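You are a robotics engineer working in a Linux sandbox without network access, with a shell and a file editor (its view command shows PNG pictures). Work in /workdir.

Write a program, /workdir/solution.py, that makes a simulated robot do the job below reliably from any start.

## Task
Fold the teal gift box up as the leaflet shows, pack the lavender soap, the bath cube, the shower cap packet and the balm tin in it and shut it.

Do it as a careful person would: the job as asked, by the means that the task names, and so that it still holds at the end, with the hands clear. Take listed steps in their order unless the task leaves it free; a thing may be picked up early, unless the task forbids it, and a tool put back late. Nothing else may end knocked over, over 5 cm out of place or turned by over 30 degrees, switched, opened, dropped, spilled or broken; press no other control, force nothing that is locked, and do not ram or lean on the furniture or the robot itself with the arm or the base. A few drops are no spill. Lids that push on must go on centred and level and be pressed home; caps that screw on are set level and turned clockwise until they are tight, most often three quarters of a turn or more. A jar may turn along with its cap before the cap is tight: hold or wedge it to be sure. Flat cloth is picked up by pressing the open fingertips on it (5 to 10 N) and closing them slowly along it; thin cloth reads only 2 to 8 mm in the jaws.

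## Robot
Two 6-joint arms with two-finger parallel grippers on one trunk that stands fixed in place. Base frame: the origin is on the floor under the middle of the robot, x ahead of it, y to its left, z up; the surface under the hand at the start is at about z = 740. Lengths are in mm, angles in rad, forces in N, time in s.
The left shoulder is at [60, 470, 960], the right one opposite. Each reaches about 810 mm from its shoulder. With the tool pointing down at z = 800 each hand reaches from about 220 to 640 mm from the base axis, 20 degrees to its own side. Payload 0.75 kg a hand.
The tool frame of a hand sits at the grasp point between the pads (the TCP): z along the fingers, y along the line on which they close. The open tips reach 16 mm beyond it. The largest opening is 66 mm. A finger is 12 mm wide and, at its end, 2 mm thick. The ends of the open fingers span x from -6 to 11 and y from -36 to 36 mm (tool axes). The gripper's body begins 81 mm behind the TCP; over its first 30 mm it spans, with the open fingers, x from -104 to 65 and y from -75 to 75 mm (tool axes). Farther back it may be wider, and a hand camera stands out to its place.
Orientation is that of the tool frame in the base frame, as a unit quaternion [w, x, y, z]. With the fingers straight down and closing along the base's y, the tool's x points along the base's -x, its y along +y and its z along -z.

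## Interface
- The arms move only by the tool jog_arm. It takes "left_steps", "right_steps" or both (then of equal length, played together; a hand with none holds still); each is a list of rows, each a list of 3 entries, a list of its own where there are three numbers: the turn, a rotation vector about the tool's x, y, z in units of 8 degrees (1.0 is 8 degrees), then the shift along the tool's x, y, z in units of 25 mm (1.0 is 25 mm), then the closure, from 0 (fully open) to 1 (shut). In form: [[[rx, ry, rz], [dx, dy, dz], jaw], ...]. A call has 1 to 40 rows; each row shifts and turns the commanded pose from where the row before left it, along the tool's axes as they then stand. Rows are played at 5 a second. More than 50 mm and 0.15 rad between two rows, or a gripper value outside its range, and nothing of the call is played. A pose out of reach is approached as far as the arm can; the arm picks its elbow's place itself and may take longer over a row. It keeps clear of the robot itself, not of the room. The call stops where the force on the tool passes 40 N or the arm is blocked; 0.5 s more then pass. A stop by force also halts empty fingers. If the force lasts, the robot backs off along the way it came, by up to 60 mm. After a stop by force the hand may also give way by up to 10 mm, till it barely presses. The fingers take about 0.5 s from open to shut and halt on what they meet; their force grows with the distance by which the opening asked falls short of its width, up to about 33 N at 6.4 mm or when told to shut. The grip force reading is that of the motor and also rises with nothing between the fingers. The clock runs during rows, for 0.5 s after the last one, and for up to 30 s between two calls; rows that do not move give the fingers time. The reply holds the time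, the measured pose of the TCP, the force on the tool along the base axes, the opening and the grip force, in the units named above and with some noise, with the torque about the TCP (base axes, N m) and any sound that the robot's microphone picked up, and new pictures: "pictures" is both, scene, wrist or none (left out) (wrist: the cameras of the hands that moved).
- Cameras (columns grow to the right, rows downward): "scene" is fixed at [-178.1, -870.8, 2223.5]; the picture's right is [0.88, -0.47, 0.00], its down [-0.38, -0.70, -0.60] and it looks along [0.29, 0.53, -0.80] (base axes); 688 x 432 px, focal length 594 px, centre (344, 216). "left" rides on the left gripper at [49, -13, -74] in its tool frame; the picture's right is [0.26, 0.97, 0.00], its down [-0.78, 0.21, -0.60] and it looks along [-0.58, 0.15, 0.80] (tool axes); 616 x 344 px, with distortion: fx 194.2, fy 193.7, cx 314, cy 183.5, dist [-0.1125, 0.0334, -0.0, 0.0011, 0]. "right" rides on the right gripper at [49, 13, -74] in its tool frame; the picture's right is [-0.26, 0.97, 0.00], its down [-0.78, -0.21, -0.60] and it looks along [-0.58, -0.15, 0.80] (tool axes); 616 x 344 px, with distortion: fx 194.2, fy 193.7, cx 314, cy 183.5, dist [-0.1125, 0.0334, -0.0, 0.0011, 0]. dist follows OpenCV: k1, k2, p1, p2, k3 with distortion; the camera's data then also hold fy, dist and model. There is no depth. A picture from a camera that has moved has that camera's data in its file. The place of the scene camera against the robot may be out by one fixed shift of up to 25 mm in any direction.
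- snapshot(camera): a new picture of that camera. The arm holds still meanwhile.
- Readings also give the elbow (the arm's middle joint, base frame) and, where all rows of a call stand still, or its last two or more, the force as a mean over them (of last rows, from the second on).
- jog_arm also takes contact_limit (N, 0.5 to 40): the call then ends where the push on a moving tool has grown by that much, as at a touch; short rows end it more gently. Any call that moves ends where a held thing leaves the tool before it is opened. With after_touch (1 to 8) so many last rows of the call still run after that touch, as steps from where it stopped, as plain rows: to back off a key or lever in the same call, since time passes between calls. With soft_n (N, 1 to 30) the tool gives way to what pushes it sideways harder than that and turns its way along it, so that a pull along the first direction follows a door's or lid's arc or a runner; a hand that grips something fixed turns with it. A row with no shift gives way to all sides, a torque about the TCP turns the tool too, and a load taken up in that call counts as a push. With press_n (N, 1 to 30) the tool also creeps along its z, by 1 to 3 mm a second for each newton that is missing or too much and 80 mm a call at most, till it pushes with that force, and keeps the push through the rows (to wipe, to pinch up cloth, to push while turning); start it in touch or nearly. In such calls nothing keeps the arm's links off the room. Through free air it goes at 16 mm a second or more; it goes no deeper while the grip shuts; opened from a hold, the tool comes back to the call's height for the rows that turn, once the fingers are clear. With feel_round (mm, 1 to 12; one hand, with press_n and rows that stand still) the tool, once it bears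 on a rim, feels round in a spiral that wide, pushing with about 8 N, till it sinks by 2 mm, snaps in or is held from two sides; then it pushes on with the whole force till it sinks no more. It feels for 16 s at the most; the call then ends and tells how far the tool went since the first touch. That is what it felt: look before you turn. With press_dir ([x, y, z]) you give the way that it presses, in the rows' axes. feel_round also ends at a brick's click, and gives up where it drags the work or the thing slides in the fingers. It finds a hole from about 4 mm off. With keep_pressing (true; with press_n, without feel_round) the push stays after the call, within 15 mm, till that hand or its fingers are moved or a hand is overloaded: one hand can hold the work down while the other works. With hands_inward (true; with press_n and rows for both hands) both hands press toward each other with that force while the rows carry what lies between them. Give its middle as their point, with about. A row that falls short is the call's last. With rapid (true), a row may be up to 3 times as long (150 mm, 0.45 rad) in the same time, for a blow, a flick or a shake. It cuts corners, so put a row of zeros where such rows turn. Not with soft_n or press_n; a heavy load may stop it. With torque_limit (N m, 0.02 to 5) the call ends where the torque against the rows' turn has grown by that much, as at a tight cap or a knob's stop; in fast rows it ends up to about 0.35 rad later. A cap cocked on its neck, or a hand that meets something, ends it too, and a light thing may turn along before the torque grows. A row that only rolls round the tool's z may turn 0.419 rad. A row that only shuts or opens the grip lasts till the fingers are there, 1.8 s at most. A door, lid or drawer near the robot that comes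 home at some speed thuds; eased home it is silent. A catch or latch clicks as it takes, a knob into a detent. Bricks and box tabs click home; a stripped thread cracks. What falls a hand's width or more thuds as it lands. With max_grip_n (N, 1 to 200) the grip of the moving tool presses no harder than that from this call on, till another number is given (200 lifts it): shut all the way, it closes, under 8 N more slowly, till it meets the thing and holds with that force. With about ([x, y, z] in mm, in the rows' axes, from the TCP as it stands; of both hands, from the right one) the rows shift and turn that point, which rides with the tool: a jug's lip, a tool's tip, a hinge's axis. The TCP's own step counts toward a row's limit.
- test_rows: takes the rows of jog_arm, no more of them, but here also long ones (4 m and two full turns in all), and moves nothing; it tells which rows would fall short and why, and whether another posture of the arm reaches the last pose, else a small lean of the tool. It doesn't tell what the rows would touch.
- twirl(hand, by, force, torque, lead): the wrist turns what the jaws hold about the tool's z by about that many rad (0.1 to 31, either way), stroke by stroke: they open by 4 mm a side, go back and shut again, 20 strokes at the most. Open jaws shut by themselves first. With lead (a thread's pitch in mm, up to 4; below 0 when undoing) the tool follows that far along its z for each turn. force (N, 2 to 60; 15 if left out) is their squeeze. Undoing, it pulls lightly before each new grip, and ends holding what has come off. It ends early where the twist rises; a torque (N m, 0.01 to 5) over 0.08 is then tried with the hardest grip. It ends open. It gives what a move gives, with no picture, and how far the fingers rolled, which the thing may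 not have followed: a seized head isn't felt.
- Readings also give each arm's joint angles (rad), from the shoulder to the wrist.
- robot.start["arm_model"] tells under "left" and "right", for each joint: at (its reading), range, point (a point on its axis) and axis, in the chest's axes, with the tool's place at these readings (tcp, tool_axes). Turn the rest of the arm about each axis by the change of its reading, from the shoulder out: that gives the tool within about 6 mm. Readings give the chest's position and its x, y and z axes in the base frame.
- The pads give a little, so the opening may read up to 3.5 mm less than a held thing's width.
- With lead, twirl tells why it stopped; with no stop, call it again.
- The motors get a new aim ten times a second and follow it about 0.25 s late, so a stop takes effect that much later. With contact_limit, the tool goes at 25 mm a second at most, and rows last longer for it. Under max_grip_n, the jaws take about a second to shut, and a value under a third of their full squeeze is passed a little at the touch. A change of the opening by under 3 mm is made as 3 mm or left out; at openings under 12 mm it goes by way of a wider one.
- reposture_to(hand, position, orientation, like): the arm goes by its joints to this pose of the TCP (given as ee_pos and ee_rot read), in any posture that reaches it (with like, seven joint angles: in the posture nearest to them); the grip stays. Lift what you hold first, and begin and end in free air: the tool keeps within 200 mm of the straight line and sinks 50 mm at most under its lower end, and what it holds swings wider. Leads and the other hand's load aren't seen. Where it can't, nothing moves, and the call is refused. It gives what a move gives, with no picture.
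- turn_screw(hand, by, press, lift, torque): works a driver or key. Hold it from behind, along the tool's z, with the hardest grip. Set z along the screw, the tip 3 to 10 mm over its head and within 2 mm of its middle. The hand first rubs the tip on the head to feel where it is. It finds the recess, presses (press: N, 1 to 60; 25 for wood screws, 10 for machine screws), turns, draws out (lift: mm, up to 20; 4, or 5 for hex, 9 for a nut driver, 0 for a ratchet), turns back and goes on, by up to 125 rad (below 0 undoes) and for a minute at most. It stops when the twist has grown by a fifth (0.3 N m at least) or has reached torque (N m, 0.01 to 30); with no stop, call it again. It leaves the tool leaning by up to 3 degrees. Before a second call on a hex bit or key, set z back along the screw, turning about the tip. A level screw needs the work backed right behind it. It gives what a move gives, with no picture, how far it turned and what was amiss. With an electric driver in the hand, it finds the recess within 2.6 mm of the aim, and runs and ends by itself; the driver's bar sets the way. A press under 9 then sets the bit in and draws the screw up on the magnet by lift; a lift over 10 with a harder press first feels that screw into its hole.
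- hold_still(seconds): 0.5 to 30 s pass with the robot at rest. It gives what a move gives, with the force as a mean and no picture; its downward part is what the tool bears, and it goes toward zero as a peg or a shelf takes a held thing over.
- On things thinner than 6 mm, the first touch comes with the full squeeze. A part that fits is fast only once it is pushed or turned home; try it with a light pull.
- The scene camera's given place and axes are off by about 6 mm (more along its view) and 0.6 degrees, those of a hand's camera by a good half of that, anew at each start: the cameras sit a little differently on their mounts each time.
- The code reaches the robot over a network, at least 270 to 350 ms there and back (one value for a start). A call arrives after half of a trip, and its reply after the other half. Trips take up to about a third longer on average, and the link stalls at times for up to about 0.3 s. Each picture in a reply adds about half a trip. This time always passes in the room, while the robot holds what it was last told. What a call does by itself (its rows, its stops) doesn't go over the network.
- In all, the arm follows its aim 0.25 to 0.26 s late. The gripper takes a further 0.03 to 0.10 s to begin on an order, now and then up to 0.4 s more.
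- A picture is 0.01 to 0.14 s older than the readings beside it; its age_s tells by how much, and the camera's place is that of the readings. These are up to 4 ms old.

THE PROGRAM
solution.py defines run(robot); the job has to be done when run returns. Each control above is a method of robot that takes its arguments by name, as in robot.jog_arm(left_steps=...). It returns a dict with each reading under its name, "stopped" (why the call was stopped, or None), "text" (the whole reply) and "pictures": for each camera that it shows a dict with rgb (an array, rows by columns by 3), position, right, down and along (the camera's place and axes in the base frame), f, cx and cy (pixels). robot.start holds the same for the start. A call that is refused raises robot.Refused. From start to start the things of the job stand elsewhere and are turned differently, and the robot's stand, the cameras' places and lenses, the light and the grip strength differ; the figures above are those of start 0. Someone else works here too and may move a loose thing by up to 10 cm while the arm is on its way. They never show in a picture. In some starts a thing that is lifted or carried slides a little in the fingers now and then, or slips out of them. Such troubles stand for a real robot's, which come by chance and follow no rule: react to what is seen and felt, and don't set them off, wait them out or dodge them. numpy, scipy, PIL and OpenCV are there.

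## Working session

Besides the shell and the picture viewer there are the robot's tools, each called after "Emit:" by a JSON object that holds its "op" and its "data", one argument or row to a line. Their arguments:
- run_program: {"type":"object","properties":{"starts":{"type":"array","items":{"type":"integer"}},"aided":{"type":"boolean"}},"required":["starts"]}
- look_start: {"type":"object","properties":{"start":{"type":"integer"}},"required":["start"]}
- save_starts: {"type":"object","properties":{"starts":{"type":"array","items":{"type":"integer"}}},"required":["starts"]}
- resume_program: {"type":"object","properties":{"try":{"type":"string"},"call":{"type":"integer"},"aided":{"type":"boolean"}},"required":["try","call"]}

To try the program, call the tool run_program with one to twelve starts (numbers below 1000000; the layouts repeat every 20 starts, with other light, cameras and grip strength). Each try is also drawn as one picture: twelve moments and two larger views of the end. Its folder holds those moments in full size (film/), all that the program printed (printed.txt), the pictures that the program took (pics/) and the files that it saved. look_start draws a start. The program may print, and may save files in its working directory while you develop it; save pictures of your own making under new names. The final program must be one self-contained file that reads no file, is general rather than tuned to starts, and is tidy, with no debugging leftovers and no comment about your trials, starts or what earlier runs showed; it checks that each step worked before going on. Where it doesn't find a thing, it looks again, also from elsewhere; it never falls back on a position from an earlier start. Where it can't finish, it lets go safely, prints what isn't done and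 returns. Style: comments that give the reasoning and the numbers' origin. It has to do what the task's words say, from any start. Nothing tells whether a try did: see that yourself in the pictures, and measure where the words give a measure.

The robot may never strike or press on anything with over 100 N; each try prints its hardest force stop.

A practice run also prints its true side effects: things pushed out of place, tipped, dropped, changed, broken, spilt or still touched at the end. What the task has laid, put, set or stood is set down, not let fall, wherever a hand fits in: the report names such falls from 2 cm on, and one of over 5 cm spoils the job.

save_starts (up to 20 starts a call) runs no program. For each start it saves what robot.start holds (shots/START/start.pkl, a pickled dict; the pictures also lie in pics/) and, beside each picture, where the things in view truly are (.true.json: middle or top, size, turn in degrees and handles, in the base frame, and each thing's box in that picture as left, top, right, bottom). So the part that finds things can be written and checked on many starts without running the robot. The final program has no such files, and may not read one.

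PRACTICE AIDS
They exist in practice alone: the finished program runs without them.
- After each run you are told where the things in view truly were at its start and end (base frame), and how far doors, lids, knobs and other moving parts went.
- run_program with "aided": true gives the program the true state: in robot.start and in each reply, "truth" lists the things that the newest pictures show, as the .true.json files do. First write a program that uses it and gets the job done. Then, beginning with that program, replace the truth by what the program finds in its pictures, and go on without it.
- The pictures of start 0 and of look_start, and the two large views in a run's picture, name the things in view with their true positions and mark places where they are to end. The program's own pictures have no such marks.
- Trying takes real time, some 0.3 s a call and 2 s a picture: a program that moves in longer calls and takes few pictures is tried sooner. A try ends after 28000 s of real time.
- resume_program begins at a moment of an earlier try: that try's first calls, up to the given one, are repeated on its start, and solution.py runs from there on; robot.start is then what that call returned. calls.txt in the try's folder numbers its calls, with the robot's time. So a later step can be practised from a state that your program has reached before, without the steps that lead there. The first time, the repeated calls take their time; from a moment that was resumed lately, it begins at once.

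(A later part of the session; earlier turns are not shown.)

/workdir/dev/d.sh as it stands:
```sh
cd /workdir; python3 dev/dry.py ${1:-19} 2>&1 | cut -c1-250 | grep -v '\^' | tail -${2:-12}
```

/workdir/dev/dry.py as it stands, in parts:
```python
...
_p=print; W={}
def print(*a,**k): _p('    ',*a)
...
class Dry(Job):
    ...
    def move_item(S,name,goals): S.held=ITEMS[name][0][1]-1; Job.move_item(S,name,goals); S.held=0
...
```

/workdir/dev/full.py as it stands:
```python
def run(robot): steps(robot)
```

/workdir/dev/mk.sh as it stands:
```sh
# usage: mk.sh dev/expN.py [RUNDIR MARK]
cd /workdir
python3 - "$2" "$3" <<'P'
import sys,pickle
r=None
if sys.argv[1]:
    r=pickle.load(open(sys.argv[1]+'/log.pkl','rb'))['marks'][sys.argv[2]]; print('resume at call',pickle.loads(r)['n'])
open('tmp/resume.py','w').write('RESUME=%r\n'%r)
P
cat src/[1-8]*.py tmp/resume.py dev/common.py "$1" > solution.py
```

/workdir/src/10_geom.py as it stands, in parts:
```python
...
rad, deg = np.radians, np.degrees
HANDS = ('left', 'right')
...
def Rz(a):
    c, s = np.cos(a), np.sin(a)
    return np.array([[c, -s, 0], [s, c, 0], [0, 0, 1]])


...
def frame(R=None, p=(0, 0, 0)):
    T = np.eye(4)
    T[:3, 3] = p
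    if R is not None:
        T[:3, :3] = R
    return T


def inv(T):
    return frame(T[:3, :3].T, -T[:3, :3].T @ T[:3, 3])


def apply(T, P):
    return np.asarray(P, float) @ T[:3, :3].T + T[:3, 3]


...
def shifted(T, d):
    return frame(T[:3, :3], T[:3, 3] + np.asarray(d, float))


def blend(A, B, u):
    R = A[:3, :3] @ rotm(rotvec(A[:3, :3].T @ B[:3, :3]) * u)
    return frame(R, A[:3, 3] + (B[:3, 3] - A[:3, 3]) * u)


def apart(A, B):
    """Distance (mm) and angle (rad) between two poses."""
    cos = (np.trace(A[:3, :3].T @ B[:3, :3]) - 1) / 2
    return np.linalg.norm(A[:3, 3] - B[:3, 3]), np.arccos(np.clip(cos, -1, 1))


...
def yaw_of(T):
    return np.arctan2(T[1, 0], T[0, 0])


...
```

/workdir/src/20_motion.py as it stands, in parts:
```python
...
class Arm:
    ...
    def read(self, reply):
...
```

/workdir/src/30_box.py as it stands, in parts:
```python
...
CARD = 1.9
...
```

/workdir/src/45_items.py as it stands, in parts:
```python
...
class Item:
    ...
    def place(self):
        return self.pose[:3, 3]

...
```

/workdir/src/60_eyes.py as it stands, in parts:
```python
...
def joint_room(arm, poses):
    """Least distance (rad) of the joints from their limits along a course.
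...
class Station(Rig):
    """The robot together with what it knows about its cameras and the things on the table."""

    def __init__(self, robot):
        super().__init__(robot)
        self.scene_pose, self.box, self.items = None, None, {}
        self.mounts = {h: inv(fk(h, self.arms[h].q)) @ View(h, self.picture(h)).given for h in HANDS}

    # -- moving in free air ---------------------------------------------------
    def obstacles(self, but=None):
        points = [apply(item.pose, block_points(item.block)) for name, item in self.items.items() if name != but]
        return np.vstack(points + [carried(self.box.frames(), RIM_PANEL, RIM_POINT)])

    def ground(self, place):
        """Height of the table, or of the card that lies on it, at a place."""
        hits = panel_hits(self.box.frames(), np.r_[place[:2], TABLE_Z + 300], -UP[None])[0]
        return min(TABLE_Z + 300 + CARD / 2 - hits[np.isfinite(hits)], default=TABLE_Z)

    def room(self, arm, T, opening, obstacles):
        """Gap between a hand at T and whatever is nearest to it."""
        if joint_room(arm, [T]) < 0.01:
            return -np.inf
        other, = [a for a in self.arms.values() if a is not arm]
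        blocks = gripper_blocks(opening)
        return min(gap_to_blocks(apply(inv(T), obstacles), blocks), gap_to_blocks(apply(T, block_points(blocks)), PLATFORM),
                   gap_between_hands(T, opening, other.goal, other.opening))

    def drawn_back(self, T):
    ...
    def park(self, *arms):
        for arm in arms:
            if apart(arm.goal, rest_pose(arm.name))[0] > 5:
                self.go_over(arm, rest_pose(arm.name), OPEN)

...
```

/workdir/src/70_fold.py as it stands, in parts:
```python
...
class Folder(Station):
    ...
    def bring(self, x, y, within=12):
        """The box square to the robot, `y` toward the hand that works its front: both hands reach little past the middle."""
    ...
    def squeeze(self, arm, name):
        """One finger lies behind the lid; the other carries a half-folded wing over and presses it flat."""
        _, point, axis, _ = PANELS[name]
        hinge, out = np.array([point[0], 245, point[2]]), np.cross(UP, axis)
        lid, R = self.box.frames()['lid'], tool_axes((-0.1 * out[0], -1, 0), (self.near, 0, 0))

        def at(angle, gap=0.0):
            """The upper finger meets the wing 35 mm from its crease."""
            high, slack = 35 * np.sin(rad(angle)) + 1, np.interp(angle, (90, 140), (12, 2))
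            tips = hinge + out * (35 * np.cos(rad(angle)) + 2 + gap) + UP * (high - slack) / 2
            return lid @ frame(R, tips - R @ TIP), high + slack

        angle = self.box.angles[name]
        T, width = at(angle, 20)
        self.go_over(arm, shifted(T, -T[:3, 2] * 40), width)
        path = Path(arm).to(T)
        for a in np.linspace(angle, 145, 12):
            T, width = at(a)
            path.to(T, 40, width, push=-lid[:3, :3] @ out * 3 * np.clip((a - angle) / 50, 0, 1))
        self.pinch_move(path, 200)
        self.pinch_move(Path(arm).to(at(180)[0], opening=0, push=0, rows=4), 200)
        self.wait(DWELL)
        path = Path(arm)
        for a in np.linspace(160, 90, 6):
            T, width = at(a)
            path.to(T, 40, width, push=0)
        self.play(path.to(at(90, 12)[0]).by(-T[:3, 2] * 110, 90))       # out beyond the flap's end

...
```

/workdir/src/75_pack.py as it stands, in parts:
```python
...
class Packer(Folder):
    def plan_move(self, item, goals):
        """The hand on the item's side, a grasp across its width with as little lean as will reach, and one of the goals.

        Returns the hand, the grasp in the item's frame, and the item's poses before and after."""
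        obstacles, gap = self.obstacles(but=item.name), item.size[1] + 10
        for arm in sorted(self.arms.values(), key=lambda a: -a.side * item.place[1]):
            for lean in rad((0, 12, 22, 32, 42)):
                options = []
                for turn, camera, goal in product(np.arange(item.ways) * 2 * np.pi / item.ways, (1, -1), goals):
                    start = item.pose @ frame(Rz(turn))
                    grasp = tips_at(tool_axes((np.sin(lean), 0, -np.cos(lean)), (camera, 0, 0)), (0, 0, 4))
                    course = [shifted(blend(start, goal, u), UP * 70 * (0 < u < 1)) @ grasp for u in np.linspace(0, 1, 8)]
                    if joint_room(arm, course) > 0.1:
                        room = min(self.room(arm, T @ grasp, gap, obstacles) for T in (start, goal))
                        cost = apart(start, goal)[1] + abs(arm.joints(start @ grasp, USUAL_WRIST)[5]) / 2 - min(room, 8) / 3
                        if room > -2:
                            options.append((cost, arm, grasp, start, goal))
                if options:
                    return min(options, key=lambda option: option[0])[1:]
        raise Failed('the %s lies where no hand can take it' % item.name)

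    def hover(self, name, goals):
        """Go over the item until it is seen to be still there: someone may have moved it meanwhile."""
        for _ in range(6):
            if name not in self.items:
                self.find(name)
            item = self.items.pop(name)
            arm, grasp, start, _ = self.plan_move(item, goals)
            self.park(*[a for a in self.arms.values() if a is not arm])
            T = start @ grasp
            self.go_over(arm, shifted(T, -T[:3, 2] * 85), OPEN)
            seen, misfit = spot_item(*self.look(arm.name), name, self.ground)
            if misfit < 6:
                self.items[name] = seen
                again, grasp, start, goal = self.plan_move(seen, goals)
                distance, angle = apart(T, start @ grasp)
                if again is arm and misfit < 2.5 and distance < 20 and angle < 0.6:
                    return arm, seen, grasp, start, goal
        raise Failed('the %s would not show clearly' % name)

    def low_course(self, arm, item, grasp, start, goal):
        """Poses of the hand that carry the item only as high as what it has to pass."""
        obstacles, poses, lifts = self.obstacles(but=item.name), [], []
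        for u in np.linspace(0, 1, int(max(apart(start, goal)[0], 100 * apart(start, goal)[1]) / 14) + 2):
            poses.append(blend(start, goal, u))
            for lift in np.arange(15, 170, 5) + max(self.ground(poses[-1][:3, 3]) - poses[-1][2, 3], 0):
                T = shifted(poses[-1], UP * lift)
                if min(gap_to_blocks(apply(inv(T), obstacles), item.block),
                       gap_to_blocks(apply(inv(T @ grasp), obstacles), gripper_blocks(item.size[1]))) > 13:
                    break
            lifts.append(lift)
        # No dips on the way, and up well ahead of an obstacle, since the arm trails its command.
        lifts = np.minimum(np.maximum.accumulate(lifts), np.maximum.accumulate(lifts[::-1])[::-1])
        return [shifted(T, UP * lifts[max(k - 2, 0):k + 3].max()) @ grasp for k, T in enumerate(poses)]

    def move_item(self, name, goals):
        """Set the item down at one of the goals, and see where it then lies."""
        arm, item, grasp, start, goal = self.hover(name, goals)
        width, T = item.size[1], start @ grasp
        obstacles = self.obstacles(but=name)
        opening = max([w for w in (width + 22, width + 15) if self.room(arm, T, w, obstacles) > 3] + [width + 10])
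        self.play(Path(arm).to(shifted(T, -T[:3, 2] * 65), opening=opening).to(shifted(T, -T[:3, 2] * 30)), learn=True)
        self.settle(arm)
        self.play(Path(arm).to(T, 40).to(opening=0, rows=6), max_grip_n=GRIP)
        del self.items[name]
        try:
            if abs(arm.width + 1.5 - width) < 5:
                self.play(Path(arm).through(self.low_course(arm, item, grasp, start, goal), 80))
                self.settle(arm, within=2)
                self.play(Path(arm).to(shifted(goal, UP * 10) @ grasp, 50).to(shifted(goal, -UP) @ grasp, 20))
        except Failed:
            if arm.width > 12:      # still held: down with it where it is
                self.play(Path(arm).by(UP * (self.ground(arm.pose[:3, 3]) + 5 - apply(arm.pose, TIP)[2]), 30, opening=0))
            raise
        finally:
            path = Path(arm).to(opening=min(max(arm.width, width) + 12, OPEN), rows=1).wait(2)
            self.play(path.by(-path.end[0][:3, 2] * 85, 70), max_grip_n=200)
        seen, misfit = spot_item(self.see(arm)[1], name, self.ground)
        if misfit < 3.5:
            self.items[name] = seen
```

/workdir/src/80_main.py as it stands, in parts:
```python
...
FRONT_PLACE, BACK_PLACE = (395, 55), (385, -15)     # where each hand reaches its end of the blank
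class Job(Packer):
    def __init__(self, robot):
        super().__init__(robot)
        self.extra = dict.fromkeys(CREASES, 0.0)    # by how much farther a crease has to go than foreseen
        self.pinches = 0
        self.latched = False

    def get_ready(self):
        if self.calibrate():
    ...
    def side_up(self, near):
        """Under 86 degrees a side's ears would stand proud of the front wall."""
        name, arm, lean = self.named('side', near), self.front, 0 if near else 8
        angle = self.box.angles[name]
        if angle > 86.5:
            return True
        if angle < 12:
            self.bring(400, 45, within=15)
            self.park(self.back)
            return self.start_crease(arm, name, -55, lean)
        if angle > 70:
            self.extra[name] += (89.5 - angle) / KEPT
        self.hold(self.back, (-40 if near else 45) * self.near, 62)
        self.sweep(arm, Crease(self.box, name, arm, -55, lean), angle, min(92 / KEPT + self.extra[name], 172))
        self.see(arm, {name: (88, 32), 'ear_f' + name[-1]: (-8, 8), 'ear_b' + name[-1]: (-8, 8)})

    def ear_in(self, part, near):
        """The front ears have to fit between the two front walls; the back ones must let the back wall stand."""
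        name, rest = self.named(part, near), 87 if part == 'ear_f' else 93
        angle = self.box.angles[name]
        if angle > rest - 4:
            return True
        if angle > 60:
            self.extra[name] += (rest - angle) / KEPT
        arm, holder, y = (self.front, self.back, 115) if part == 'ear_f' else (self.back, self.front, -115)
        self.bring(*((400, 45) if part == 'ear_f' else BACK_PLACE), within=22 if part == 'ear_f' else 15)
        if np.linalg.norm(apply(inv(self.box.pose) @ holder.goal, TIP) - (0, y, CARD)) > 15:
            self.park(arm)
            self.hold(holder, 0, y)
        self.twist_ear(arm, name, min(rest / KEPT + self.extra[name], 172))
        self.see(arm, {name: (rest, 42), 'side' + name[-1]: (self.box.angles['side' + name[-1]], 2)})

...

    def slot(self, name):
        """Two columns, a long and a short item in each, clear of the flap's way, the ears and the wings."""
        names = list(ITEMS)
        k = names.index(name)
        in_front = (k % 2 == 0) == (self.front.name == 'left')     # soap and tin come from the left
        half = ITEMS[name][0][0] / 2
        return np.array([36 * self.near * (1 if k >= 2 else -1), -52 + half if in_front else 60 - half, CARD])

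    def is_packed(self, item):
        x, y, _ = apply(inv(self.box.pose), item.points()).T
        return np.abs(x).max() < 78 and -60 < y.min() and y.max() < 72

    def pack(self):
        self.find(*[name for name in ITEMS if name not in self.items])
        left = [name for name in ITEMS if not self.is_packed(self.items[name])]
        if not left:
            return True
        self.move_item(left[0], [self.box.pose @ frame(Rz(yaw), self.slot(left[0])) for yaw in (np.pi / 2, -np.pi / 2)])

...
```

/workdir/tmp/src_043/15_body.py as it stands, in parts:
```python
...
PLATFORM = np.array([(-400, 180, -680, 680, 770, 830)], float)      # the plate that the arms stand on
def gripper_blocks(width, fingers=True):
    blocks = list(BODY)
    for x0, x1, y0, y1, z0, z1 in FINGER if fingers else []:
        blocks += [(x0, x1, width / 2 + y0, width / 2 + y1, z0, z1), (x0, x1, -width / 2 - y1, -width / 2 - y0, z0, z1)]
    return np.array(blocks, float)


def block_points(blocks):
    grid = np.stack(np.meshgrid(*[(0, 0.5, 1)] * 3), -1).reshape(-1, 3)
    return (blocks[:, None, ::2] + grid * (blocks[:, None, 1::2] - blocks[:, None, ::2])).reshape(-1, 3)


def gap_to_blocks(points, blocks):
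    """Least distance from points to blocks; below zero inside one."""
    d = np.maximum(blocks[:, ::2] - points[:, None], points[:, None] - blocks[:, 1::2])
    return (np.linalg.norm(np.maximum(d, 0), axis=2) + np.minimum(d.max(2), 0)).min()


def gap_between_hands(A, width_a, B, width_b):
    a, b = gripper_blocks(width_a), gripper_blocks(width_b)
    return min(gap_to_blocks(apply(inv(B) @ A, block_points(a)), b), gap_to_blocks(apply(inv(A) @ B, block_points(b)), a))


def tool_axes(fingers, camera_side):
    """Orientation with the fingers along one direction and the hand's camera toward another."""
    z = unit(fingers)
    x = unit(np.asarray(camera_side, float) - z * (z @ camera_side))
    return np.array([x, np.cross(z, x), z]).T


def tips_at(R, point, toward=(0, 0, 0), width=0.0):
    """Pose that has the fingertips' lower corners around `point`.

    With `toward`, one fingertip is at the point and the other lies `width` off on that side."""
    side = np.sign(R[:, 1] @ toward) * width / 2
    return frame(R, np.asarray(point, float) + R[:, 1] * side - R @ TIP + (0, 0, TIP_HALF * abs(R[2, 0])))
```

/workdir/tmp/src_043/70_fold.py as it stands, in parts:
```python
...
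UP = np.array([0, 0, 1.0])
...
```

```bash
cd /workdir; cat dev/lib.py; cat > tmp/dbg.py <<'E'
import re
src=open('dev/dry.py').read()
src=src.replace("NOISE=1\n","""NOISE=1
_pm=Job.plan_move
def pm(S,item,goals):
    try: return _pm(S,item,goals)
    except Failed:
        obstacles, gap = S.obstacles(but=item.name), item.size[1] + 10
        _p(item.name,item.place,deg(yaw_of(item.pose)),goals[0][:3,3],{h:a.goal[:3,3] for h,a in S.arms.items()})
        for arm in S.arms.values():
            for lean in rad((0, 12, 22, 32, 42)):
                out=[]
                for turn, camera, goal in product(np.arange(item.ways) * 2 * np.pi / item.ways, (1, -1), goals):
                    start = item.pose @ frame(Rz(turn))
                    grasp = tips_at(tool_axes((np.sin(lean), 0, -np.cos(lean)), (camera, 0, 0)), (0, 0, 4))
                    course = [shifted(blend(start, goal, u), UP * 70 * (0 < u < 1)) @ grasp for u in np.linspace(0, 1, 8)]
                    j=joint_room(arm,course)
                    if j>0: out.append('%.2f/%.0f/%.0f'%(j,*[S.room(arm, T @ grasp, gap, obstacles) for T in (start, goal)]))
                _p(arm.name,deg(lean).round(),out)
        raise SystemExit
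Job.plan_move=pm
""")
exec(src)
E
python3 tmp/dbg.py 19
```

```text
import glob,pickle,json,sys,time
for _f in sorted(glob.glob('/workdir/src/[1-8]*.py')): exec(compile(open(_f).read(),_f,'exec'))
np.set_printoptions(precision=1,suppress=True,linewidth=200)
def start(i):
    s=pickle.load(open(f'/workdir/shots/{i}/start.pkl','rb'))
    if 'pictures' not in s: s['pictures']={k:s[k] for k in('scene','left','right')}
    th={}
    for c in ['scene','left','right']:
        for t in json.load(open(f'/workdir/shots/{i}/pics/000_{c}.true.json'))['things']: th[t['name']]=t
    return s,th
def draw(view,box,k=1,pose=None,col=(0,0,255),im=None):
    if im is None: im=cv2.resize(view.rgb[...,::-1],None,fx=k,fy=k,interpolation=cv2.INTER_CUBIC)
    F=box.frames()
    for n in NAMES:
        O=PANELS[n][3]; P=np.vstack([a+(b-a)*np.linspace(0,1,12)[:,None] for a,b in zip(O,np.roll(O,-1,0))])
        P=apply(F[n],np.c_[P,0*P[:,0]+CARD/2]); uv,ok=view.project(P,pose); uv=np.int32(((uv+.5)*k-.5)*8)
        for i in range(len(P)-1):
            if ok[i] and ok[i+1]: cv2.line(im,tuple(map(int,uv[i])),tuple(map(int,uv[i+1])),col,1,cv2.LINE_AA,3)
    return im
def logged_view(v):
    P=v['pose']; V=View(v['name'],dict(rgb=v['rgb'],f=v['f'][0],fy=v['f'][1],cx=v['centre'][0]+.5,cy=v['centre'][1]+.5,dist=v['dist'],right=P[:3,0],down=P[:3,1],along=P[:3,2],position=P[:3,3])); return V
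bath cube [ 520. -555.  740.] 0.0 [420.1  26.9 741.9] {'left': array([419. ,  88.4, 845.6]), 'right': array([ 290., -330.,  960.])}
left 0.0 []
left 12.0 []
left 22.0 []
left 32.0 []
left 42.0 []
right 0.0 []
right 12.0 ['0.20/51/-18', '0.46/51/-20', '0.54/76/-18', '0.46/76/-20', '0.54/46/-18', '0.54/57/-18']
right 22.0 ['0.43/53/-12', '0.90/53/-22', '0.86/83/-12', '0.89/83/-22', '0.63/45/-12', '0.61/48/-12']
right 32.0 ['0.94/53/-11', '0.51/53/-16', '0.96/86/-11', '0.78/86/-16', '0.18/45/-11', '0.35/24/-11']
right 42.0 ['0.44/53/-11', '0.84/53/-19', '0.82/87/-11', '0.71/87/-19', '0.05/4/-11']
```

```bash
cd /workdir; python3 - <<'E'
import re
p='src/60_eyes.py'; s=open(p).read()
s=s.replace('''        other, = [a for a in self.arms.values() if a is not arm]
        blocks = gripper_blocks(opening)
        return min(gap_to_blocks(apply(inv(T), obstacles), blocks), gap_to_blocks(apply(T, block_points(blocks)), PLATFORM),
                   gap_between_hands(T, opening, other.goal, other.opening))
''','''        other = self.other(arm)
        return min(clearance(T, opening, obstacles), gap_between_hands(T, opening, other.goal, other.opening))
''')
s=s.replace('''    # -- moving in free air ---------------------------------------------------
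''','''    def other(self, arm):
        return self.arms[HANDS[arm.name == 'left']]

    # -- moving in free air ---------------------------------------------------
''')
open(p,'w').write(s)
p='src/15_body.py'; s=open(p).read()
s=s.replace('''def gap_between_hands(''','''def clearance(T, width, obstacles):
    blocks = gripper_blocks(width)
    return min(gap_to_blocks(apply(inv(T), obstacles), blocks), gap_to_blocks(apply(T, block_points(blocks)), PLATFORM))


def gap_between_hands(''')
open(p,'w').write(s)
p='src/75_pack.py'; s=open(p).read()
s=s.replace("room = min(self.room(arm, T @ grasp, gap, obstacles) for T in (start, goal))","room = min(clearance(T @ grasp, gap, obstacles) for T in (start, goal))")
s=s.replace("self.park(*[a for a in self.arms.values() if a is not arm])","self.park(self.other(arm))")
s=s.replace("if self.room(arm, T, w, obstacles) > 3]","if clearance(T, w, obstacles) > 3]")
s=s.replace("""                if min(gap_to_blocks(apply(inv(T), obstacles), item.block),
                       gap_to_blocks(apply(inv(T @ grasp), obstacles), gripper_blocks(item.size[1]))) > 13:""","""                if min(gap_to_blocks(apply(inv(T), obstacles), item.block), clearance(T @ grasp, item.size[1], obstacles)) > 13:""")
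open(p,'w').write(s)
p='src/80_main.py'; s=open(p).read()
s=s.replace("        self.latched = False\n\n","        self.latched = self.shaken = False\n\n",1)
open(p,'w').write(s)
E
(python3 dev/dry.py 0,1,2,3,4,5,6,7,8,9 > tmp/d1.txt 2>&1 &  python3 dev/dry.py 10,11,12,13,14,15,16,17,18,19 > tmp/d2.txt 2>&1; wait); cat tmp/d1.txt tmp/d2.txt
```

```text
     Trying again: the bath cube lies where no hand can take it
     Trying again: the bath cube lies where no hand can take it
     Trying again: the bath cube lies where no hand can take it
     Trying again: the bath cube lies where no hand can take it
     Trying again: the bath cube lies where no hand can take it
     Trying again: the bath cube lies where no hand can take it
  NOT DONE pack
0 522s cap0/15 cub0/15 soa0/67 | 
     Trying again: the bath cube lies where no hand can take it
     Trying again: the bath cube lies where no hand can take it
     Trying again: the bath cube lies where no hand can take it
     Trying again: the bath cube lies where no hand can take it
     Trying again: the bath cube lies where no hand can take it
     Trying again: the bath cube lies where no hand can take it
  NOT DONE pack
1 544s cap0/15 cub0/15 tin0/15 soa0/67 | 
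     Trying again: the bath cube lies where no hand can take it
     Trying again: the bath cube lies where no hand can take it
     Trying again: the bath cube lies where no hand can take it
     Trying again: the bath cube lies where no hand can take it
     Trying again: the bath cube lies where no hand can take it
     Trying again: the bath cube lies where no hand can take it
  NOT DONE pack
2 525s cap0/15 tin0/15 soa0/67 | q4 194 inner/bend
     Trying again: the bath cube lies where no hand can take it
     Trying again: the bath cube lies where no hand can take it
     Trying again: the bath cube lies where no hand can take it
     Trying again: the bath cube lies where no hand can take it
     Trying again: the bath cube lies where no hand can take it
     Trying again: the bath cube lies where no hand can take it
  NOT DONE pack
3 521s cap0/15 cub0/15 soa0/67 | leaf -5 wingF/squeeze* | joint 3 sideF/lift_from_flat
     Trying again: the bath cube lies where no hand can take it
     Trying again: the bath cube lies where no hand can take it
     Trying again: the bath cube lies where no hand can take it
     Trying again: the bath cube lies where no hand can take it
     Trying again: the bath cube lies where no hand can take it
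     Trying again: the bath cube lies where no hand can take it
  NOT DONE pack
4 561s cap0/15 soa0/15 tin0/15 cub0/55 soa0/67 | plat -0 clear/move_item
     Trying again: the bath cube lies where no hand can take it
     Trying again: the bath cube lies where no hand can take it
     Trying again: the bath cube lies where no hand can take it
     Trying again: the bath cube lies where no hand can take it
     Trying again: the bath cube lies where no hand can take it
     Trying again: the bath cube lies where no hand can take it
  NOT DONE pack
5 571s tin0/15 cub0/15 soa0/15 cap0/15 soa0/67 | plat 14 sideN/lift_from_flat | leaf -8 wingF/squeeze* | joint 58 sideF/lift_from_flat | q4 188 inner/bend
     Trying again: the bath cube lies where no hand can take it
     Trying again: the bath cube lies where no hand can take it
     Trying again: the bath cube lies where no hand can take it
     Trying again: the bath cube lies where no hand can take it
     Trying again: the bath cube lies where no hand can take it
     Trying again: the bath cube lies where no hand can take it
  NOT DONE pack
6 551s cub0/15 tin0/15 cap32/42 soa0/67 | plat 14 sideN/lift_from_flat | leaf -5 wingF/squeeze* | joint 34 clear/move_item | q4 113 clear/move_item
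7 636s tin0/15 cap0/15 soa12/117 cub0/67 tin0/122 cap0/67 | reach 8 pack/move_item | joint 40 pack/move_item
     Trying again: the bath cube lies where no hand can take it
     Trying again: the bath cube lies where no hand can take it
     Trying again: the bath cube lies where no hand can take it
     Trying again: the bath cube lies where no hand can take it
     Trying again: the bath cube lies where no hand can take it
     Trying again: the bath cube lies where no hand can take it
  NOT DONE pack
8 527s cub0/15 cap32/42 soa0/67 | joint 3 sideF/lift_from_flat | q4 90 clear/move_item
     Trying again: the bath cube lies where no hand can take it
     Trying again: the bath cube lies where no hand can take it
     Trying again: the bath cube lies where no hand can take it
     Trying again: the bath cube lies where no hand can take it
     Trying again: the bath cube lies where no hand can take it
     Trying again: the bath cube lies where no hand can take it
  NOT DONE pack
9 547s cub0/15 soa0/15 tin0/15 soa0/67 | joint 44 sideF/lift_from_flat
     Trying again: the bath cube lies where no hand can take it
     Trying again: the bath cube lies where no hand can take it
     Trying again: the bath cube lies where no hand can take it
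     Trying again: the bath cube lies where no hand can take it
     Trying again: the bath cube lies where no hand can take it
     Trying again: the bath cube lies where no hand can take it
  NOT DONE pack
10 555s cap0/15 cub0/15 tin0/15 soa0/15 soa0/67 | q4 131 sideF/hold*
     Trying again: the bath cube lies where no hand can take it
     Trying again: the bath cube lies where no hand can take it
     Trying again: the bath cube lies where no hand can take it
     Trying again: the bath cube lies where no hand can take it
     Trying again: the bath cube lies where no hand can take it
     Trying again: the bath cube lies where no hand can take it
  NOT DONE pack
11 524s tin0/15 cap0/15 soa0/67 | leaf -5 wingF/squeeze*
     Trying again: the bath cube lies where no hand can take it
     Trying again: the bath cube lies where no hand can take it
     Trying again: the bath cube lies where no hand can take it
     Trying again: the bath cube lies where no hand can take it
     Trying again: the bath cube lies where no hand can take it
     Trying again: the bath cube lies where no hand can take it
  NOT DONE pack
12 569s cub12/16 tin0/15 soa0/15 cap0/41 soa0/67 | 
     Trying again: the left hand cannot reach [524.  89. 763.]
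     Trying again: the left hand cannot reach [524.  89. 763.]
     Trying again: the left hand cannot reach [524.  89. 763.]
     Trying again: the left hand cannot reach [524.  89. 763.]
     Trying again: the left hand cannot reach [524.  89. 763.]
     Trying again: the left hand cannot reach [524.  89. 763.]
  NOT DONE sideF
13 133s cap0/15 tin0/15 cub0/15 soa0/15 | 
     Trying again: the bath cube lies where no hand can take it
     Trying again: the bath cube lies where no hand can take it
     Trying again: the bath cube lies where no hand can take it
     Trying again: the bath cube lies where no hand can take it
     Trying again: the bath cube lies where no hand can take it
     Trying again: the bath cube lies where no hand can take it
  NOT DONE pack
14 526s cub0/15 tin0/40 soa0/67 | leaf -15 wingF/squeeze*
     Trying again: the bath cube lies where no hand can take it
     Trying again: the bath cube lies where no hand can take it
     Trying again: the bath cube lies where no hand can take it
     Trying again: the bath cube lies where no hand can take it
     Trying again: the bath cube lies where no hand can take it
     Trying again: the bath cube lies where no hand can take it
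  NOT DONE pack
15 513s soa0/15 soa0/67 | joint 51 sideF/lift_from_flat
     Trying again: the bath cube lies where no hand can take it
     Trying again: the bath cube lies where no hand can take it
     Trying again: the bath cube lies where no hand can take it
     Trying again: the bath cube lies where no hand can take it
     Trying again: the bath cube lies where no hand can take it
     Trying again: the bath cube lies where no hand can take it
  NOT DONE pack
16 551s cub0/15 soa0/15 cap0/15 soa0/67 | plat 9 sideN/lift_from_flat | leaf -14 wingF/squeeze* | q4 123 inner/bend
     Trying again: the bath cube lies where no hand can take it
     Trying again: the bath cube lies where no hand can take it
     Trying again: the bath cube lies where no hand can take it
     Trying again: the bath cube lies where no hand can take it
     Trying again: the bath cube lies where no hand can take it
     Trying again: the bath cube lies where no hand can take it
  NOT DONE pack
17 542s cap0/15 cub0/15 soa0/15 soa0/67 | plat 11 sideN/lift_from_flat
     Trying again: the bath cube lies where no hand can take it
     Trying again: the bath cube lies where no hand can take it
     Trying again: the bath cube lies where no hand can take it
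     Trying again: the bath cube lies where no hand can take it
     Trying again: the bath cube lies where no hand can take it
     Trying again: the bath cube lies where no hand can take it
  NOT DONE pack
18 527s cub12/16 cap22/42 soa0/67 | plat 11 sideN/lift_from_flat | q4 152 inner/bend
     Trying again: the bath cube lies where no hand can take it
     Trying again: the bath cube lies where no hand can take it
     Trying again: the bath cube lies where no hand can take it
     Trying again: the bath cube lies where no hand can take it
     Trying again: the bath cube lies where no hand can take it
     Trying again: the bath cube lies where no hand can take it
  NOT DONE pack
19 546s cub0/35 soa0/15 tin0/15 soa0/67 | q4 199 inner/bend
```

```bash
cd /workdir; python3 - <<'E'
exec(open('dev/lib.py').read())
for i in range(20):
    s,th=start(i)
    if i==0: print({k:v for k,v in th.items() if 'leaf' in k or 'card' in k},list(th))
    print(i,[(k,v['centre'],v.get('size'),v.get('yaw')) for k,v in th.items() if k not in ITEMS and 'teal' not in k])
E
```

```text
{} ['teal gift box', 'lavender soap', 'teal gift box inside', 'bath cube', 'shower cap packet', 'balm tin', 'teal gift box left front ear', 'teal gift box wall top', 'teal gift box front wall', 'teal gift box inner wall', 'teal gift box right back ear', 'teal gift box left side', 'teal gift box back wall', 'teal gift box right side', 'teal gift box right lid wing', 'teal gift box lid']
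0 []
1 []
2 []
3 []
4 []
5 []
6 []
7 []
8 []
9 []
10 []
11 []
12 []
13 []
14 []
15 []
16 []
17 []
18 []
19 []
```

View /workdir/start0/pics/000_scene.png

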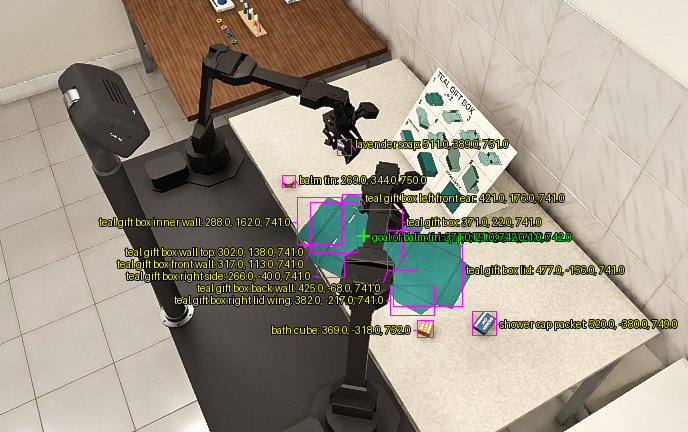

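```bash
cd /workdir; python3 - <<'E'
p='src/80_main.py'; s=open(p).read()
a=s.index("    def slot(self, name):"); b=s.index("    def is_packed(self, item):")
s=s[:a]+'''    def slot(self, item):
        """Two columns, a short item in front of a long one in each, clear of the flap's way, the ears and the wings.

        The box stands nearer to the front hand, so what comes from that side goes in the far column."""
        far = item.place[1] * self.front.side > 0
        y = 60 - item.size[0] / 2 if item.size[0] > 50 else -50 + item.size[0] / 2
        slots = [self.box.pose @ frame(None, (x * self.near, y, CARD)) for x in ((-36, 36) if far else (36, -36))]
        others = [other.pose for other in self.items.values() if other is not item]
        return next((T for T in slots if all(apart(T, other)[0] > 40 for other in others)), slots[0])

'''+s[b:]
s=s.replace("self.move_item(left[0], [self.box.pose @ frame(Rz(yaw), self.slot(left[0])) for yaw in (np.pi / 2, -np.pi / 2)])",
"self.move_item(left[0], [self.slot(self.items[left[0]]) @ frame(Rz(yaw)) for yaw in (np.pi / 2, -np.pi / 2)])")
s=s.replace("self.bring(400, 45, within=15)\n","self.bring(415 if near else 385, 48, within=12)\n")
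s=s.replace("self.bring(*((400, 45) if part == 'ear_f' else BACK_PLACE), within=22 if part == 'ear_f' else 15)","self.bring(*((395, 50) if part == 'ear_f' else BACK_PLACE), within=15)")
open(p,'w').write(s)
p='src/70_fold.py'; s=open(p).read()
s=s.replace("tool_axes((-0.1 * out[0], -1, 0), (self.near, 0, 0))","tool_axes((-0.1 * out[0], -1, 0), out)")
open(p,'w').write(s)
E
cat > dev/dall.sh <<'E'
cd /workdir
(python3 dev/dry.py 0,1,2,3,4,5,6,7,8,9 $1 > tmp/d1.txt 2>&1 &  python3 dev/dry.py 10,11,12,13,14,15,16,17,18,19 $1 > tmp/d2.txt 2>&1; wait); cat tmp/d1.txt tmp/d2.txt | uniq | cut -c1-260
E
time sh dev/dall.sh
```

```text
0 656s cap0/15 cub0/15 soa0/71 cub12/122 tin0/67 cap0/122 | plat 13 pack/move_item
1 705s cap0/15 cub0/15 tin0/15 soa0/71 cub12/122 tin0/67 cap0/121 | leaf -7 wingF/bend | q4 149 inner/bend
2 663s cap0/15 tin0/15 soa0/71 cub12/122 tin0/67 cap0/121 | q4 157 inner/bend
3 681s cap0/15 cub0/15 soa0/67 cub12/122 tin0/67 cap0/122 | leaf -7 wingF/bend | joint 43 pack/move_item
4 722s cap0/15 soa0/15 tin0/15 cub0/55 soa0/67 cub12/122 tin0/67 cap0/121 | plat -0 clear/move_item | joint 42 pack/move_item
5 729s tin0/15 cub0/15 soa0/15 cap0/15 soa0/67 cub22/123 tin0/67 cap0/121 | q4 175 inner/bend
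6 690s cub0/15 tin0/15 cap32/42 soa0/67 cub12/122 tin0/67 cap0/122 | joint 34 clear/move_item | q4 113 clear/move_item
7 691s tin0/15 cap0/15 soa0/122 cub0/67 tin12/122 cap0/67 | leaf -11 wingF/bend | q4 173 inner/bend
8 689s cub0/15 cap32/42 soa0/67 cub22/124 tin0/67 cap0/122 | joint 58 clear/move_item | q4 90 clear/move_item
9 706s cub0/15 soa0/15 tin0/15 soa0/67 cub12/122 tin0/67 cap0/123 | leaf -1 wingF/bend | q4 141 inner/bend
10 717s cap0/15 cub0/15 tin0/15 soa0/15 soa0/67 cub22/123 tin0/67 cap0/121 | q4 131 sideF/hold*
11 683s tin0/15 cap0/15 soa0/71 cub22/98 tin0/67 cap0/121 | reach 6 pack/hover* | joint 54 pack/move_item
12 730s cub12/16 tin0/15 soa0/15 cap0/41 soa0/67 cub22/124 tin0/67 cap0/121 | 
13 723s cap0/15 tin0/15 cub0/15 soa0/15 soa0/67 cub22/123 tin0/67 cap0/121 | joint 15 sideF/lift_from_flat | q4 162 inner/bend
14 687s cub0/15 tin0/40 soa0/67 cub22/123 tin0/67 cap0/121 | leaf -8 wingF/bend | reach 8 shut/park*
15 674s soa0/15 soa0/67 cub12/112 tin0/67 cap0/111 | reach 7 pack/move_item | joint 31 pack/move_item
16 710s cub0/15 soa0/15 cap0/15 soa0/67 cub12/123 tin0/67 cap0/121 | leaf -5 wingF/bend | joint 48 pack/move_item | q4 140 inner/bend
17 698s cap0/15 cub0/15 soa0/15 soa0/67 cub22/123 tin0/67 cap0/123 | plat 12 pack/move_item | leaf -7 wingF/bend
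18 686s cub12/16 cap22/42 soa0/71 cub22/123 tin0/67 cap0/122 | leaf -15 wingF/bend | q4 126 inner/bend
19 705s cub0/35 soa0/15 tin0/15 soa0/67 cub22/123 tin0/67 cap0/121 | leaf -3 wingF/bend | q4 185 inner/bend
real	1m32.636s
user	2m55.268s
sys	0m0.493s
```

```bash
cd /workdir; sh dev/mk.sh dev/full.py; python3 -c "import ast;ast.parse(open('solution.py').read())"
```

```text
(no output)
```

Emit:
{"op": "run_program", "data": {
  "starts": [19,0,12],
  "aided": true
}}

```text
start 19: the program crashed; ended at 113 s after 43 calls; force stops 0; side effects: none; picture: runs/044_start19/film.png
truly, at the start (base frame, mm): teal gift box middle [440.0, 63.0, 741.0], turned -177.0 degrees; lavender soap middle [318.0, 325.0, 751.0], turned -116.0 degrees; teal gift box inside top [440.0, 62.0, 742.0], turned -177.0 degrees; bath cube middle [569.0, -326.0, 752.0], turned -103.0 degrees; shower cap packet middle [528.0, -432.0, 749.0], turned -101.0 degrees; balm tin middle [582.0, 297.0, 750.0], turned -24.0 degrees; teal gift box right lid wing middle [340.0, -155.0, 741.0], turned to 0.0 degrees (shut 90.0, open 0.0); teal gift box wall top middle [432.0, 197.0, 741.0], turned to -0.0 degrees (shut 90.0, open 0.0); teal gift box right front ear middle [312.0, 162.0, 741.0], turned to -0.0 degrees (shut 90.0, open 0.0); teal gift box front wall middle [434.0, 168.0, 741.0], turned to -0.0 degrees (shut 90.0, open 0.0); teal gift box inner wall middle [430.0, 224.0, 741.0], turned to -0.0 degrees (shut 90.0, open 0.0); teal gift box lid middle [452.0, -145.0, 741.0], turned to 0.0 degrees (shut 90.0, open 0.0); teal gift box lid flap middle [458.0, -242.0, 741.0], turned to 0.0 degrees (shut 90.0, open 0.0); teal gift box right back ear middle [325.0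, -49.0, 741.0], turned to 0.0 degrees (shut 90.0, open 0.0); teal gift box right side middle [318.0, 56.0, 741.0], turned to 0.0 degrees (shut 90.0, open 0.0); teal gift box back wall middle [446.0, -43.0, 741.0], turned to -0.0 degrees (shut 90.0, open 0.0)
truly, at the end (base frame, mm): teal gift box middle [440.0, 63.0, 741.0], turned -177.0 degrees; lavender soap middle [318.0, 325.0, 751.0], turned -116.0 degrees; teal gift box inside top [440.0, 62.0, 742.0], turned -177.0 degrees; bath cube middle [569.0, -326.0, 752.0], turned -103.0 degrees; shower cap packet middle [528.0, -432.0, 749.0], turned -101.0 degrees; balm tin middle [582.0, 297.0, 750.0], turned -24.0 degrees; teal gift box right front ear middle [312.0, 162.0, 741.0], turned to -0.0 degrees (shut 90.0, open 0.0); teal gift box right lid wing middle [340.0, -155.0, 741.0], turned to 0.0 degrees (shut 90.0, open 0.0); teal gift box inner wall middle [430.0, 224.0, 741.0], turned to -0.0 degrees (shut 90.0, open 0.0); teal gift box lid flap middle [458.0, -242.0, 741.0], turned to 0.0 degrees (shut 90.0, open 0.0); teal gift box wall top middle [432.0, 197.0, 741.0], turned to -0.0 degrees (shut 90.0, open 0.0); teal gift box front wall middle [434.0, 168.0, 741.0], turned to -0.0 degrees (shut 90.0, open 0.0); teal gift box lid middle [452.0, -145.0, 741.0], turned to 0.0 degrees (shut 90.0, open 0.0); teal gift box right side middle [318.0, 56.0, 741.0], turned to 0.0 degrees (shut 90.0, open 0.0); teal gift box left front ear middle [555.0, 176.0, 741.0], turned to -0.0 degrees (shut 90.0, open 0.0); teal gift box back wall middle [446.0, -43.0, 741.0], turned to -0.0 degrees (shut 90.0, open 0.0)
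truly, parts that move: teal gift box right lid wing turns from 90 (shut) to 0 (open) degrees: 0 at the start, 0 to 0 on the way, 0 at the end; teal gift box wall top turns from 90 (shut) to 0 (open) degrees: -0 at the start, -0 to -0 on the way, -0 at the end; teal gift box right front ear turns from 90 (shut) to 0 (open) degrees: -0 at the start, -0 to -0 on the way, -0 at the end; teal gift box front wall turns from 90 (shut) to 0 (open) degrees: -0 at the start, -0 to -0 on the way, -0 at the end; teal gift box inner wall turns from 90 (shut) to 0 (open) degrees: -0 at the start, -0 to -0 on the way, -0 at the end; teal gift box lid turns from 90 (shut) to 0 (open) degrees: 0 at the start, 0 to 0 on the way, 0 at the end; teal gift box lid flap turns from 90 (shut) to 0 (open) degrees: 0 at the start, 0 to 0 on the way, 0 at the end; teal gift box right back ear turns from 90 (shut) to 0 (open) degrees: 0 at the start, 0 to 0 on the way, 0 at the end
Traceback (most recent call last):
  File "solution.py", line 1837, in run
    def run(robot): steps(robot)
                    ~~~~~^^^^^^^
  File "solution.py", line 1831, in steps
    if not S.finish(stage,creases): print('NOT DONE',lack); tr('NOT DONE',lack); S.let_go(); return
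           ~~~~~~~~^^^^^^^^^^^^^^^
  File "solution.py", line 1756, in finish
    if stage():
       ~~~~~^^
  File "solution.py", line 1548, in clear_table
    self.find(*[name for name in ITEMS if name not in self.items])
    ~~~~~~~~~^^^^^^^^^^^^^^^^^^^^^^^^^^^^^^^^^^^^^^^^^^^^^^^^^^^^^
  File "solution.py", line 1081, in find
    item, misfit = spot_item(view, name, self.ground)
                   ~~~~~~~~~^^^^^^^^^^^^^^^^^^^^^^^^^
  File "solution.py", line 1798, in spot_item
    tr('   #%d spot'%k,name.split()[1],view.name,*([] if it is None else [it.place.round(),'m%.1f'%m,'SIDE'*(it.size[2]>25)]+(['err',it.place[:2]-t['centre'][:2],'%.0f'%(deg(wrap((yaw_of(it.pose)-rad(t['yaw']))*it.ways))/it.ways)] if t else [])))
                                                                                                     ~~~~~~^^~~~~~~~~~~~~~~
TypeError: can't multiply sequence by non-int of type 'numpy.bool'

start 0: the program crashed; ended at 122 s after 43 calls; force stops 0; side effects: none; picture: runs/044_start0/film.png
truly, at the start (base frame, mm): teal gift box middle [371.0, 22.0, 741.0], turned -149.0 degrees; lavender soap middle [511.0, 389.0, 751.0], turned -59.0 degrees; teal gift box inside top [371.0, 21.0, 742.0], turned -149.0 degrees; bath cube middle [369.0, -318.0, 752.0], turned 39.0 degrees; shower cap packet middle [520.0, -380.0, 749.0], turned -158.0 degrees; balm tin middle [269.0, 344.0, 750.0], turned 25.0 degrees; teal gift box left front ear middle [421.0, 176.0, 741.0], turned to -0.0 degrees (shut 90.0, open 0.0); teal gift box wall top middle [302.0, 138.0, 741.0], turned to -0.0 degrees (shut 90.0, open 0.0); teal gift box front wall middle [317.0, 113.0, 741.0], turned to -0.0 degrees (shut 90.0, open 0.0); teal gift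 box inner wall middle [288.0, 162.0, 741.0], turned to -0.0 degrees (shut 90.0, open 0.0); teal gift box right back ear middle [320.0, -130.0, 741.0], turned to 0.0 degrees (shut 90.0, open 0.0); teal gift box left side middle [476.0, 85.0, 741.0], turned to 0.0 degrees (shut 90.0, open 0.0); teal gift box back wall middle [425.0, -68.0, 741.0], turned to -0.0 degrees (shut 90.0, open 0.0); teal gift box right side middle [266.0, -40.0, 741.0], turned to 0.0 degrees (shut 90.0, open 0.0); teal gift box right lid wing middle [382.0, -217.0, 741.0], turned to 0.0 degrees (shut 90.0, open 0.0); teal gift box lid middle [477.0, -156.0, 741.0], turned to 0.0 degrees (shut 90.0, open 0.0)
truly, at the end (base frame, mm): teal gift box middle [371.0, 22.0, 741.0], turned -149.0 degrees; lavender soap middle [511.0, 389.0, 751.0], turned -59.0 degrees; teal gift box inside top [371.0, 21.0, 742.0], turned -149.0 degrees; bath cube middle [369.0, -318.0, 752.0], turned 39.0 degrees; shower cap packet middle [520.0, -380.0, 749.0], turned -158.0 degrees; balm tin middle [269.0, 344.0, 750.0], turned 25.0 degrees; teal gift box right lid wing middle [382.0, -217.0, 741.0], turned to 0.0 degrees (shut 90.0, open 0.0); teal gift box inner wall middle [288.0, 162.0, 741.0], turned to -0.0 degrees (shut 90.0, open 0.0); teal gift box wall top middle [302.0, 138.0, 741.0], turned to -0.0 degrees (shut 90.0, open 0.0); teal gift box right back ear middle [320.0, -130.0, 741.0], turned to 0.0 degrees (shut 90.0, open 0.0); teal gift box left front ear middle [421.0, 176.0, 741.0], turned to -0.0 degrees (shut 90.0, open 0.0); teal gift box front wall middle [317.0, 113.0, 741.0], turned to -0.0 degrees (shut 90.0, open 0.0); teal gift box lid flap middle [527.0, -240.0, 741.0], turned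 to 0.0 degrees (shut 90.0, open 0.0); teal gift box lid middle [477.0, -156.0, 741.0], turned to 0.0 degrees (shut 90.0, open 0.0); teal gift box right front ear middle [212.0, 52.0, 741.0], turned to -0.0 degrees (shut 90.0, open 0.0); teal gift box right side middle [266.0, -40.0, 741.0], turned to 0.0 degrees (shut 90.0, open 0.0)
truly, parts that move: teal gift box left front ear turns from 90 (shut) to 0 (open) degrees: -0 at the start, -0 to -0 on the way, -0 at the end; teal gift box wall top turns from 90 (shut) to 0 (open) degrees: -0 at the start, -0 to -0 on the way, -0 at the end; teal gift box front wall turns from 90 (shut) to 0 (open) degrees: -0 at the start, -0 to -0 on the way, -0 at the end; teal gift box inner wall turns from 90 (shut) to 0 (open) degrees: -0 at the start, -0 to -0 on the way, -0 at the end; teal gift box right back ear turns from 90 (shut) to 0 (open) degrees: 0 at the start, 0 to 0 on the way, 0 at the end; teal gift box left side turns from 90 (shut) to 0 (open) degrees: 0 at the start, 0 to 0 on the way, 0 at the end; teal gift box back wall turns from 90 (shut) to 0 (open) degrees: -0 at the start, -0 to -0 on the way, -0 at the end; teal gift box right side turns from 90 (shut) to 0 (open) degrees: 0 at the start, 0 to 0 on the way, 0 at the end
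Traceback (most recent call last):
  File "solution.py", line 1837, in run
    def run(robot): steps(robot)
                    ~~~~~^^^^^^^
  File "solution.py", line 1831, in steps
    if not S.finish(stage,creases): print('NOT DONE',lack); tr('NOT DONE',lack); S.let_go(); return
           ~~~~~~~~^^^^^^^^^^^^^^^
  File "solution.py", line 1756, in finish
    if stage():
       ~~~~~^^
  File "solution.py", line 1548, in clear_table
    self.find(*[name for name in ITEMS if name not in self.items])
    ~~~~~~~~~^^^^^^^^^^^^^^^^^^^^^^^^^^^^^^^^^^^^^^^^^^^^^^^^^^^^^
  File "solution.py", line 1081, in find
    item, misfit = spot_item(view, name, self.ground)
                   ~~~~~~~~~^^^^^^^^^^^^^^^^^^^^^^^^^
  File "solution.py", line 1798, in spot_item
    tr('   #%d spot'%k,name.split()[1],view.name,*([] if it is None else [it.place.round(),'m%.1f'%m,'SIDE'*(it.size[2]>25)]+(['err',it.place[:2]-t['centre'][:2],'%.0f'%(deg(wrap((yaw_of(it.pose)-rad(t['yaw']))*it.ways))/it.ways)] if t else [])))
                                                                                                     ~~~~~~^^~~~~~~~~~~~~~~
TypeError: can't multiply sequence by non-int of type 'numpy.bool'

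start 12: the program crashed; ended at 119 s after 43 calls; force stops 0; side effects: none; picture: runs/044_start12/film.png
truly, at the start (base frame, mm): teal gift box middle [460.0, -18.0, 741.0], turned -173.0 degrees; lavender soap middle [474.0, 337.0, 751.0], turned -93.0 degrees; teal gift box inside top [460.0, -19.0, 742.0], turned -173.0 degrees; bath cube middle [647.0, -354.0, 752.0], turned -13.0 degrees; shower cap packet middle [572.0, -274.0, 751.0], turned -90.0 degrees; balm tin middle [388.0, 340.0, 750.0], turned 11.0 degrees; teal gift box inner wall middle [441.0, 143.0, 741.0], turned to -0.0 degrees (shut 90.0, open 0.0); teal gift box wall top middle [445.0, 116.0, 741.0], turned to -0.0 degrees (shut 90.0, open 0.0); teal gift box front wall middle [448.0, 88.0, 741.0], turned to -0.0 degrees (shut 90.0, open 0.0); teal gift box right front ear middle [327.0, 74.0, 741.0], turned to -0.0 degrees (shut 90.0, open 0.0); teal gift box right side middle [339.0, -32.0, 741.0], turned to -0.0 degrees (shut 90.0, open 0.0); teal gift box right back ear middle [352.0, -136.0, 741.0], turned to 0.0 degrees (shut 90.0, open 0.0); teal gift box left front ear middle [569.0, 103.0, 741.0], turned to -0.0 degrees (shut 90.0, open 0.0); teal gift box right lid wing middle [373.0, -241.0, 741.0], turned to 0.0 degrees (shut 90.0, open 0.0); teal gift box left side middle [582.0, -3.0, 741.0], turned to 0.0 degrees (shut 90.0, open 0.0); teal gift box back wall middle [473.0, -122.0, 741.0], turned to -0.0 degrees (shut 90.0, open 0.0)
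truly, at the end (base frame, mm): teal gift box middle [460.0, -18.0, 741.0], turned -173.0 degrees; lavender soap middle [474.0, 337.0, 751.0], turned -93.0 degrees; bath cube middle [647.0, -354.0, 752.0], turned -13.0 degrees; shower cap packet middle [572.0, -274.0, 751.0], turned -90.0 degrees; balm tin middle [388.0, 340.0, 750.0], turned 11.0 degrees; teal gift box right lid wing middle [373.0, -241.0, 741.0], turned to 0.0 degrees (shut 90.0, open 0.0); teal gift box right back ear middle [352.0, -136.0, 741.0], turned to 0.0 degrees (shut 90.0, open 0.0); teal gift box lid flap middle [496.0, -321.0, 741.0], turned to 0.0 degrees (shut 90.0, open 0.0); teal gift box lid middle [485.0, -224.0, 741.0], turned to -0.0 degrees (shut 90.0, open 0.0); teal gift box inner wall middle [441.0, 143.0, 741.0], turned to -0.0 degrees (shut 90.0, open 0.0); teal gift box right front ear middle [327.0, 74.0, 741.0], turned to -0.0 degrees (shut 90.0, open 0.0); teal gift box wall top middle [445.0, 116.0, 741.0], turned to -0.0 degrees (shut 90.0, open 0.0); teal gift box back wall middle [473.0, -122.0, 741.0], turned to -0.0 degrees (shut 90.0, open 0.0); teal gift box front wall middle [448.0, 88.0, 741.0], turned to -0.0 degrees (shut 90.0, open 0.0); teal gift box right side middle [339.0, -32.0, 741.0], turned to -0.0 degrees (shut 90.0, open 0.0); teal gift box left lid wing middle [597.0, -214.0, 741.0], turned to 0.0 degrees (shut 90.0, open 0.0)
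truly, parts that move: teal gift box inner wall turns from 90 (shut) to 0 (open) degrees: -0 at the start, -0 to -0 on the way, -0 at the end; teal gift box wall top turns from 90 (shut) to 0 (open) degrees: -0 at the start, -0 to -0 on the way, -0 at the end; teal gift box front wall turns from 90 (shut) to 0 (open) degrees: -0 at the start, -0 to -0 on the way, -0 at the end; teal gift box right front ear turns from 90 (shut) to 0 (open) degrees: -0 at the start, -0 to -0 on the way, -0 at the end; teal gift box right side turns from 90 (shut) to 0 (open) degrees: -0 at the start, -0 to -0 on the way, -0 at the end; teal gift box right back ear turns from 90 (shut) to 0 (open) degrees: 0 at the start, 0 to 0 on the way, 0 at the end; teal gift box left front ear turns from 90 (shut) to 0 (open) degrees: -0 at the start, -0 to -0 on the way, -0 at the end; teal gift box right lid wing turns from 90 (shut) to 0 (open) degrees: 0 at the start, 0 to 0 on the way, 0 at the end
Traceback (most recent call last):
  File "solution.py", line 1837, in run
    def run(robot): steps(robot)
                    ~~~~~^^^^^^^
  File "solution.py", line 1831, in steps
    if not S.finish(stage,creases): print('NOT DONE',lack); tr('NOT DONE',lack); S.let_go(); return
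           ~~~~~~~~^^^^^^^^^^^^^^^
  File "solution.py", line 1756, in finish
    if stage():
       ~~~~~^^
  File "solution.py", line 1548, in clear_table
    self.find(*[name for name in ITEMS if name not in self.items])
    ~~~~~~~~~^^^^^^^^^^^^^^^^^^^^^^^^^^^^^^^^^^^^^^^^^^^^^^^^^^^^^
  File "solution.py", line 1081, in find
    item, misfit = spot_item(view, name, self.ground)
                   ~~~~~~~~~^^^^^^^^^^^^^^^^^^^^^^^^^
  File "solution.py", line 1798, in spot_item
    tr('   #%d spot'%k,name.split()[1],view.name,*([] if it is None else [it.place.round(),'m%.1f'%m,'SIDE'*(it.size[2]>25)]+(['err',it.place[:2]-t['centre'][:2],'%.0f'%(deg(wrap((yaw_of(it.pose)-rad(t['yaw']))*it.ways))/it.ways)] if t else [])))
                                                                                                     ~~~~~~^^~~~~~~~~~~~~~~
TypeError: can't multiply sequence by non-int of type 'numpy.bool'
```

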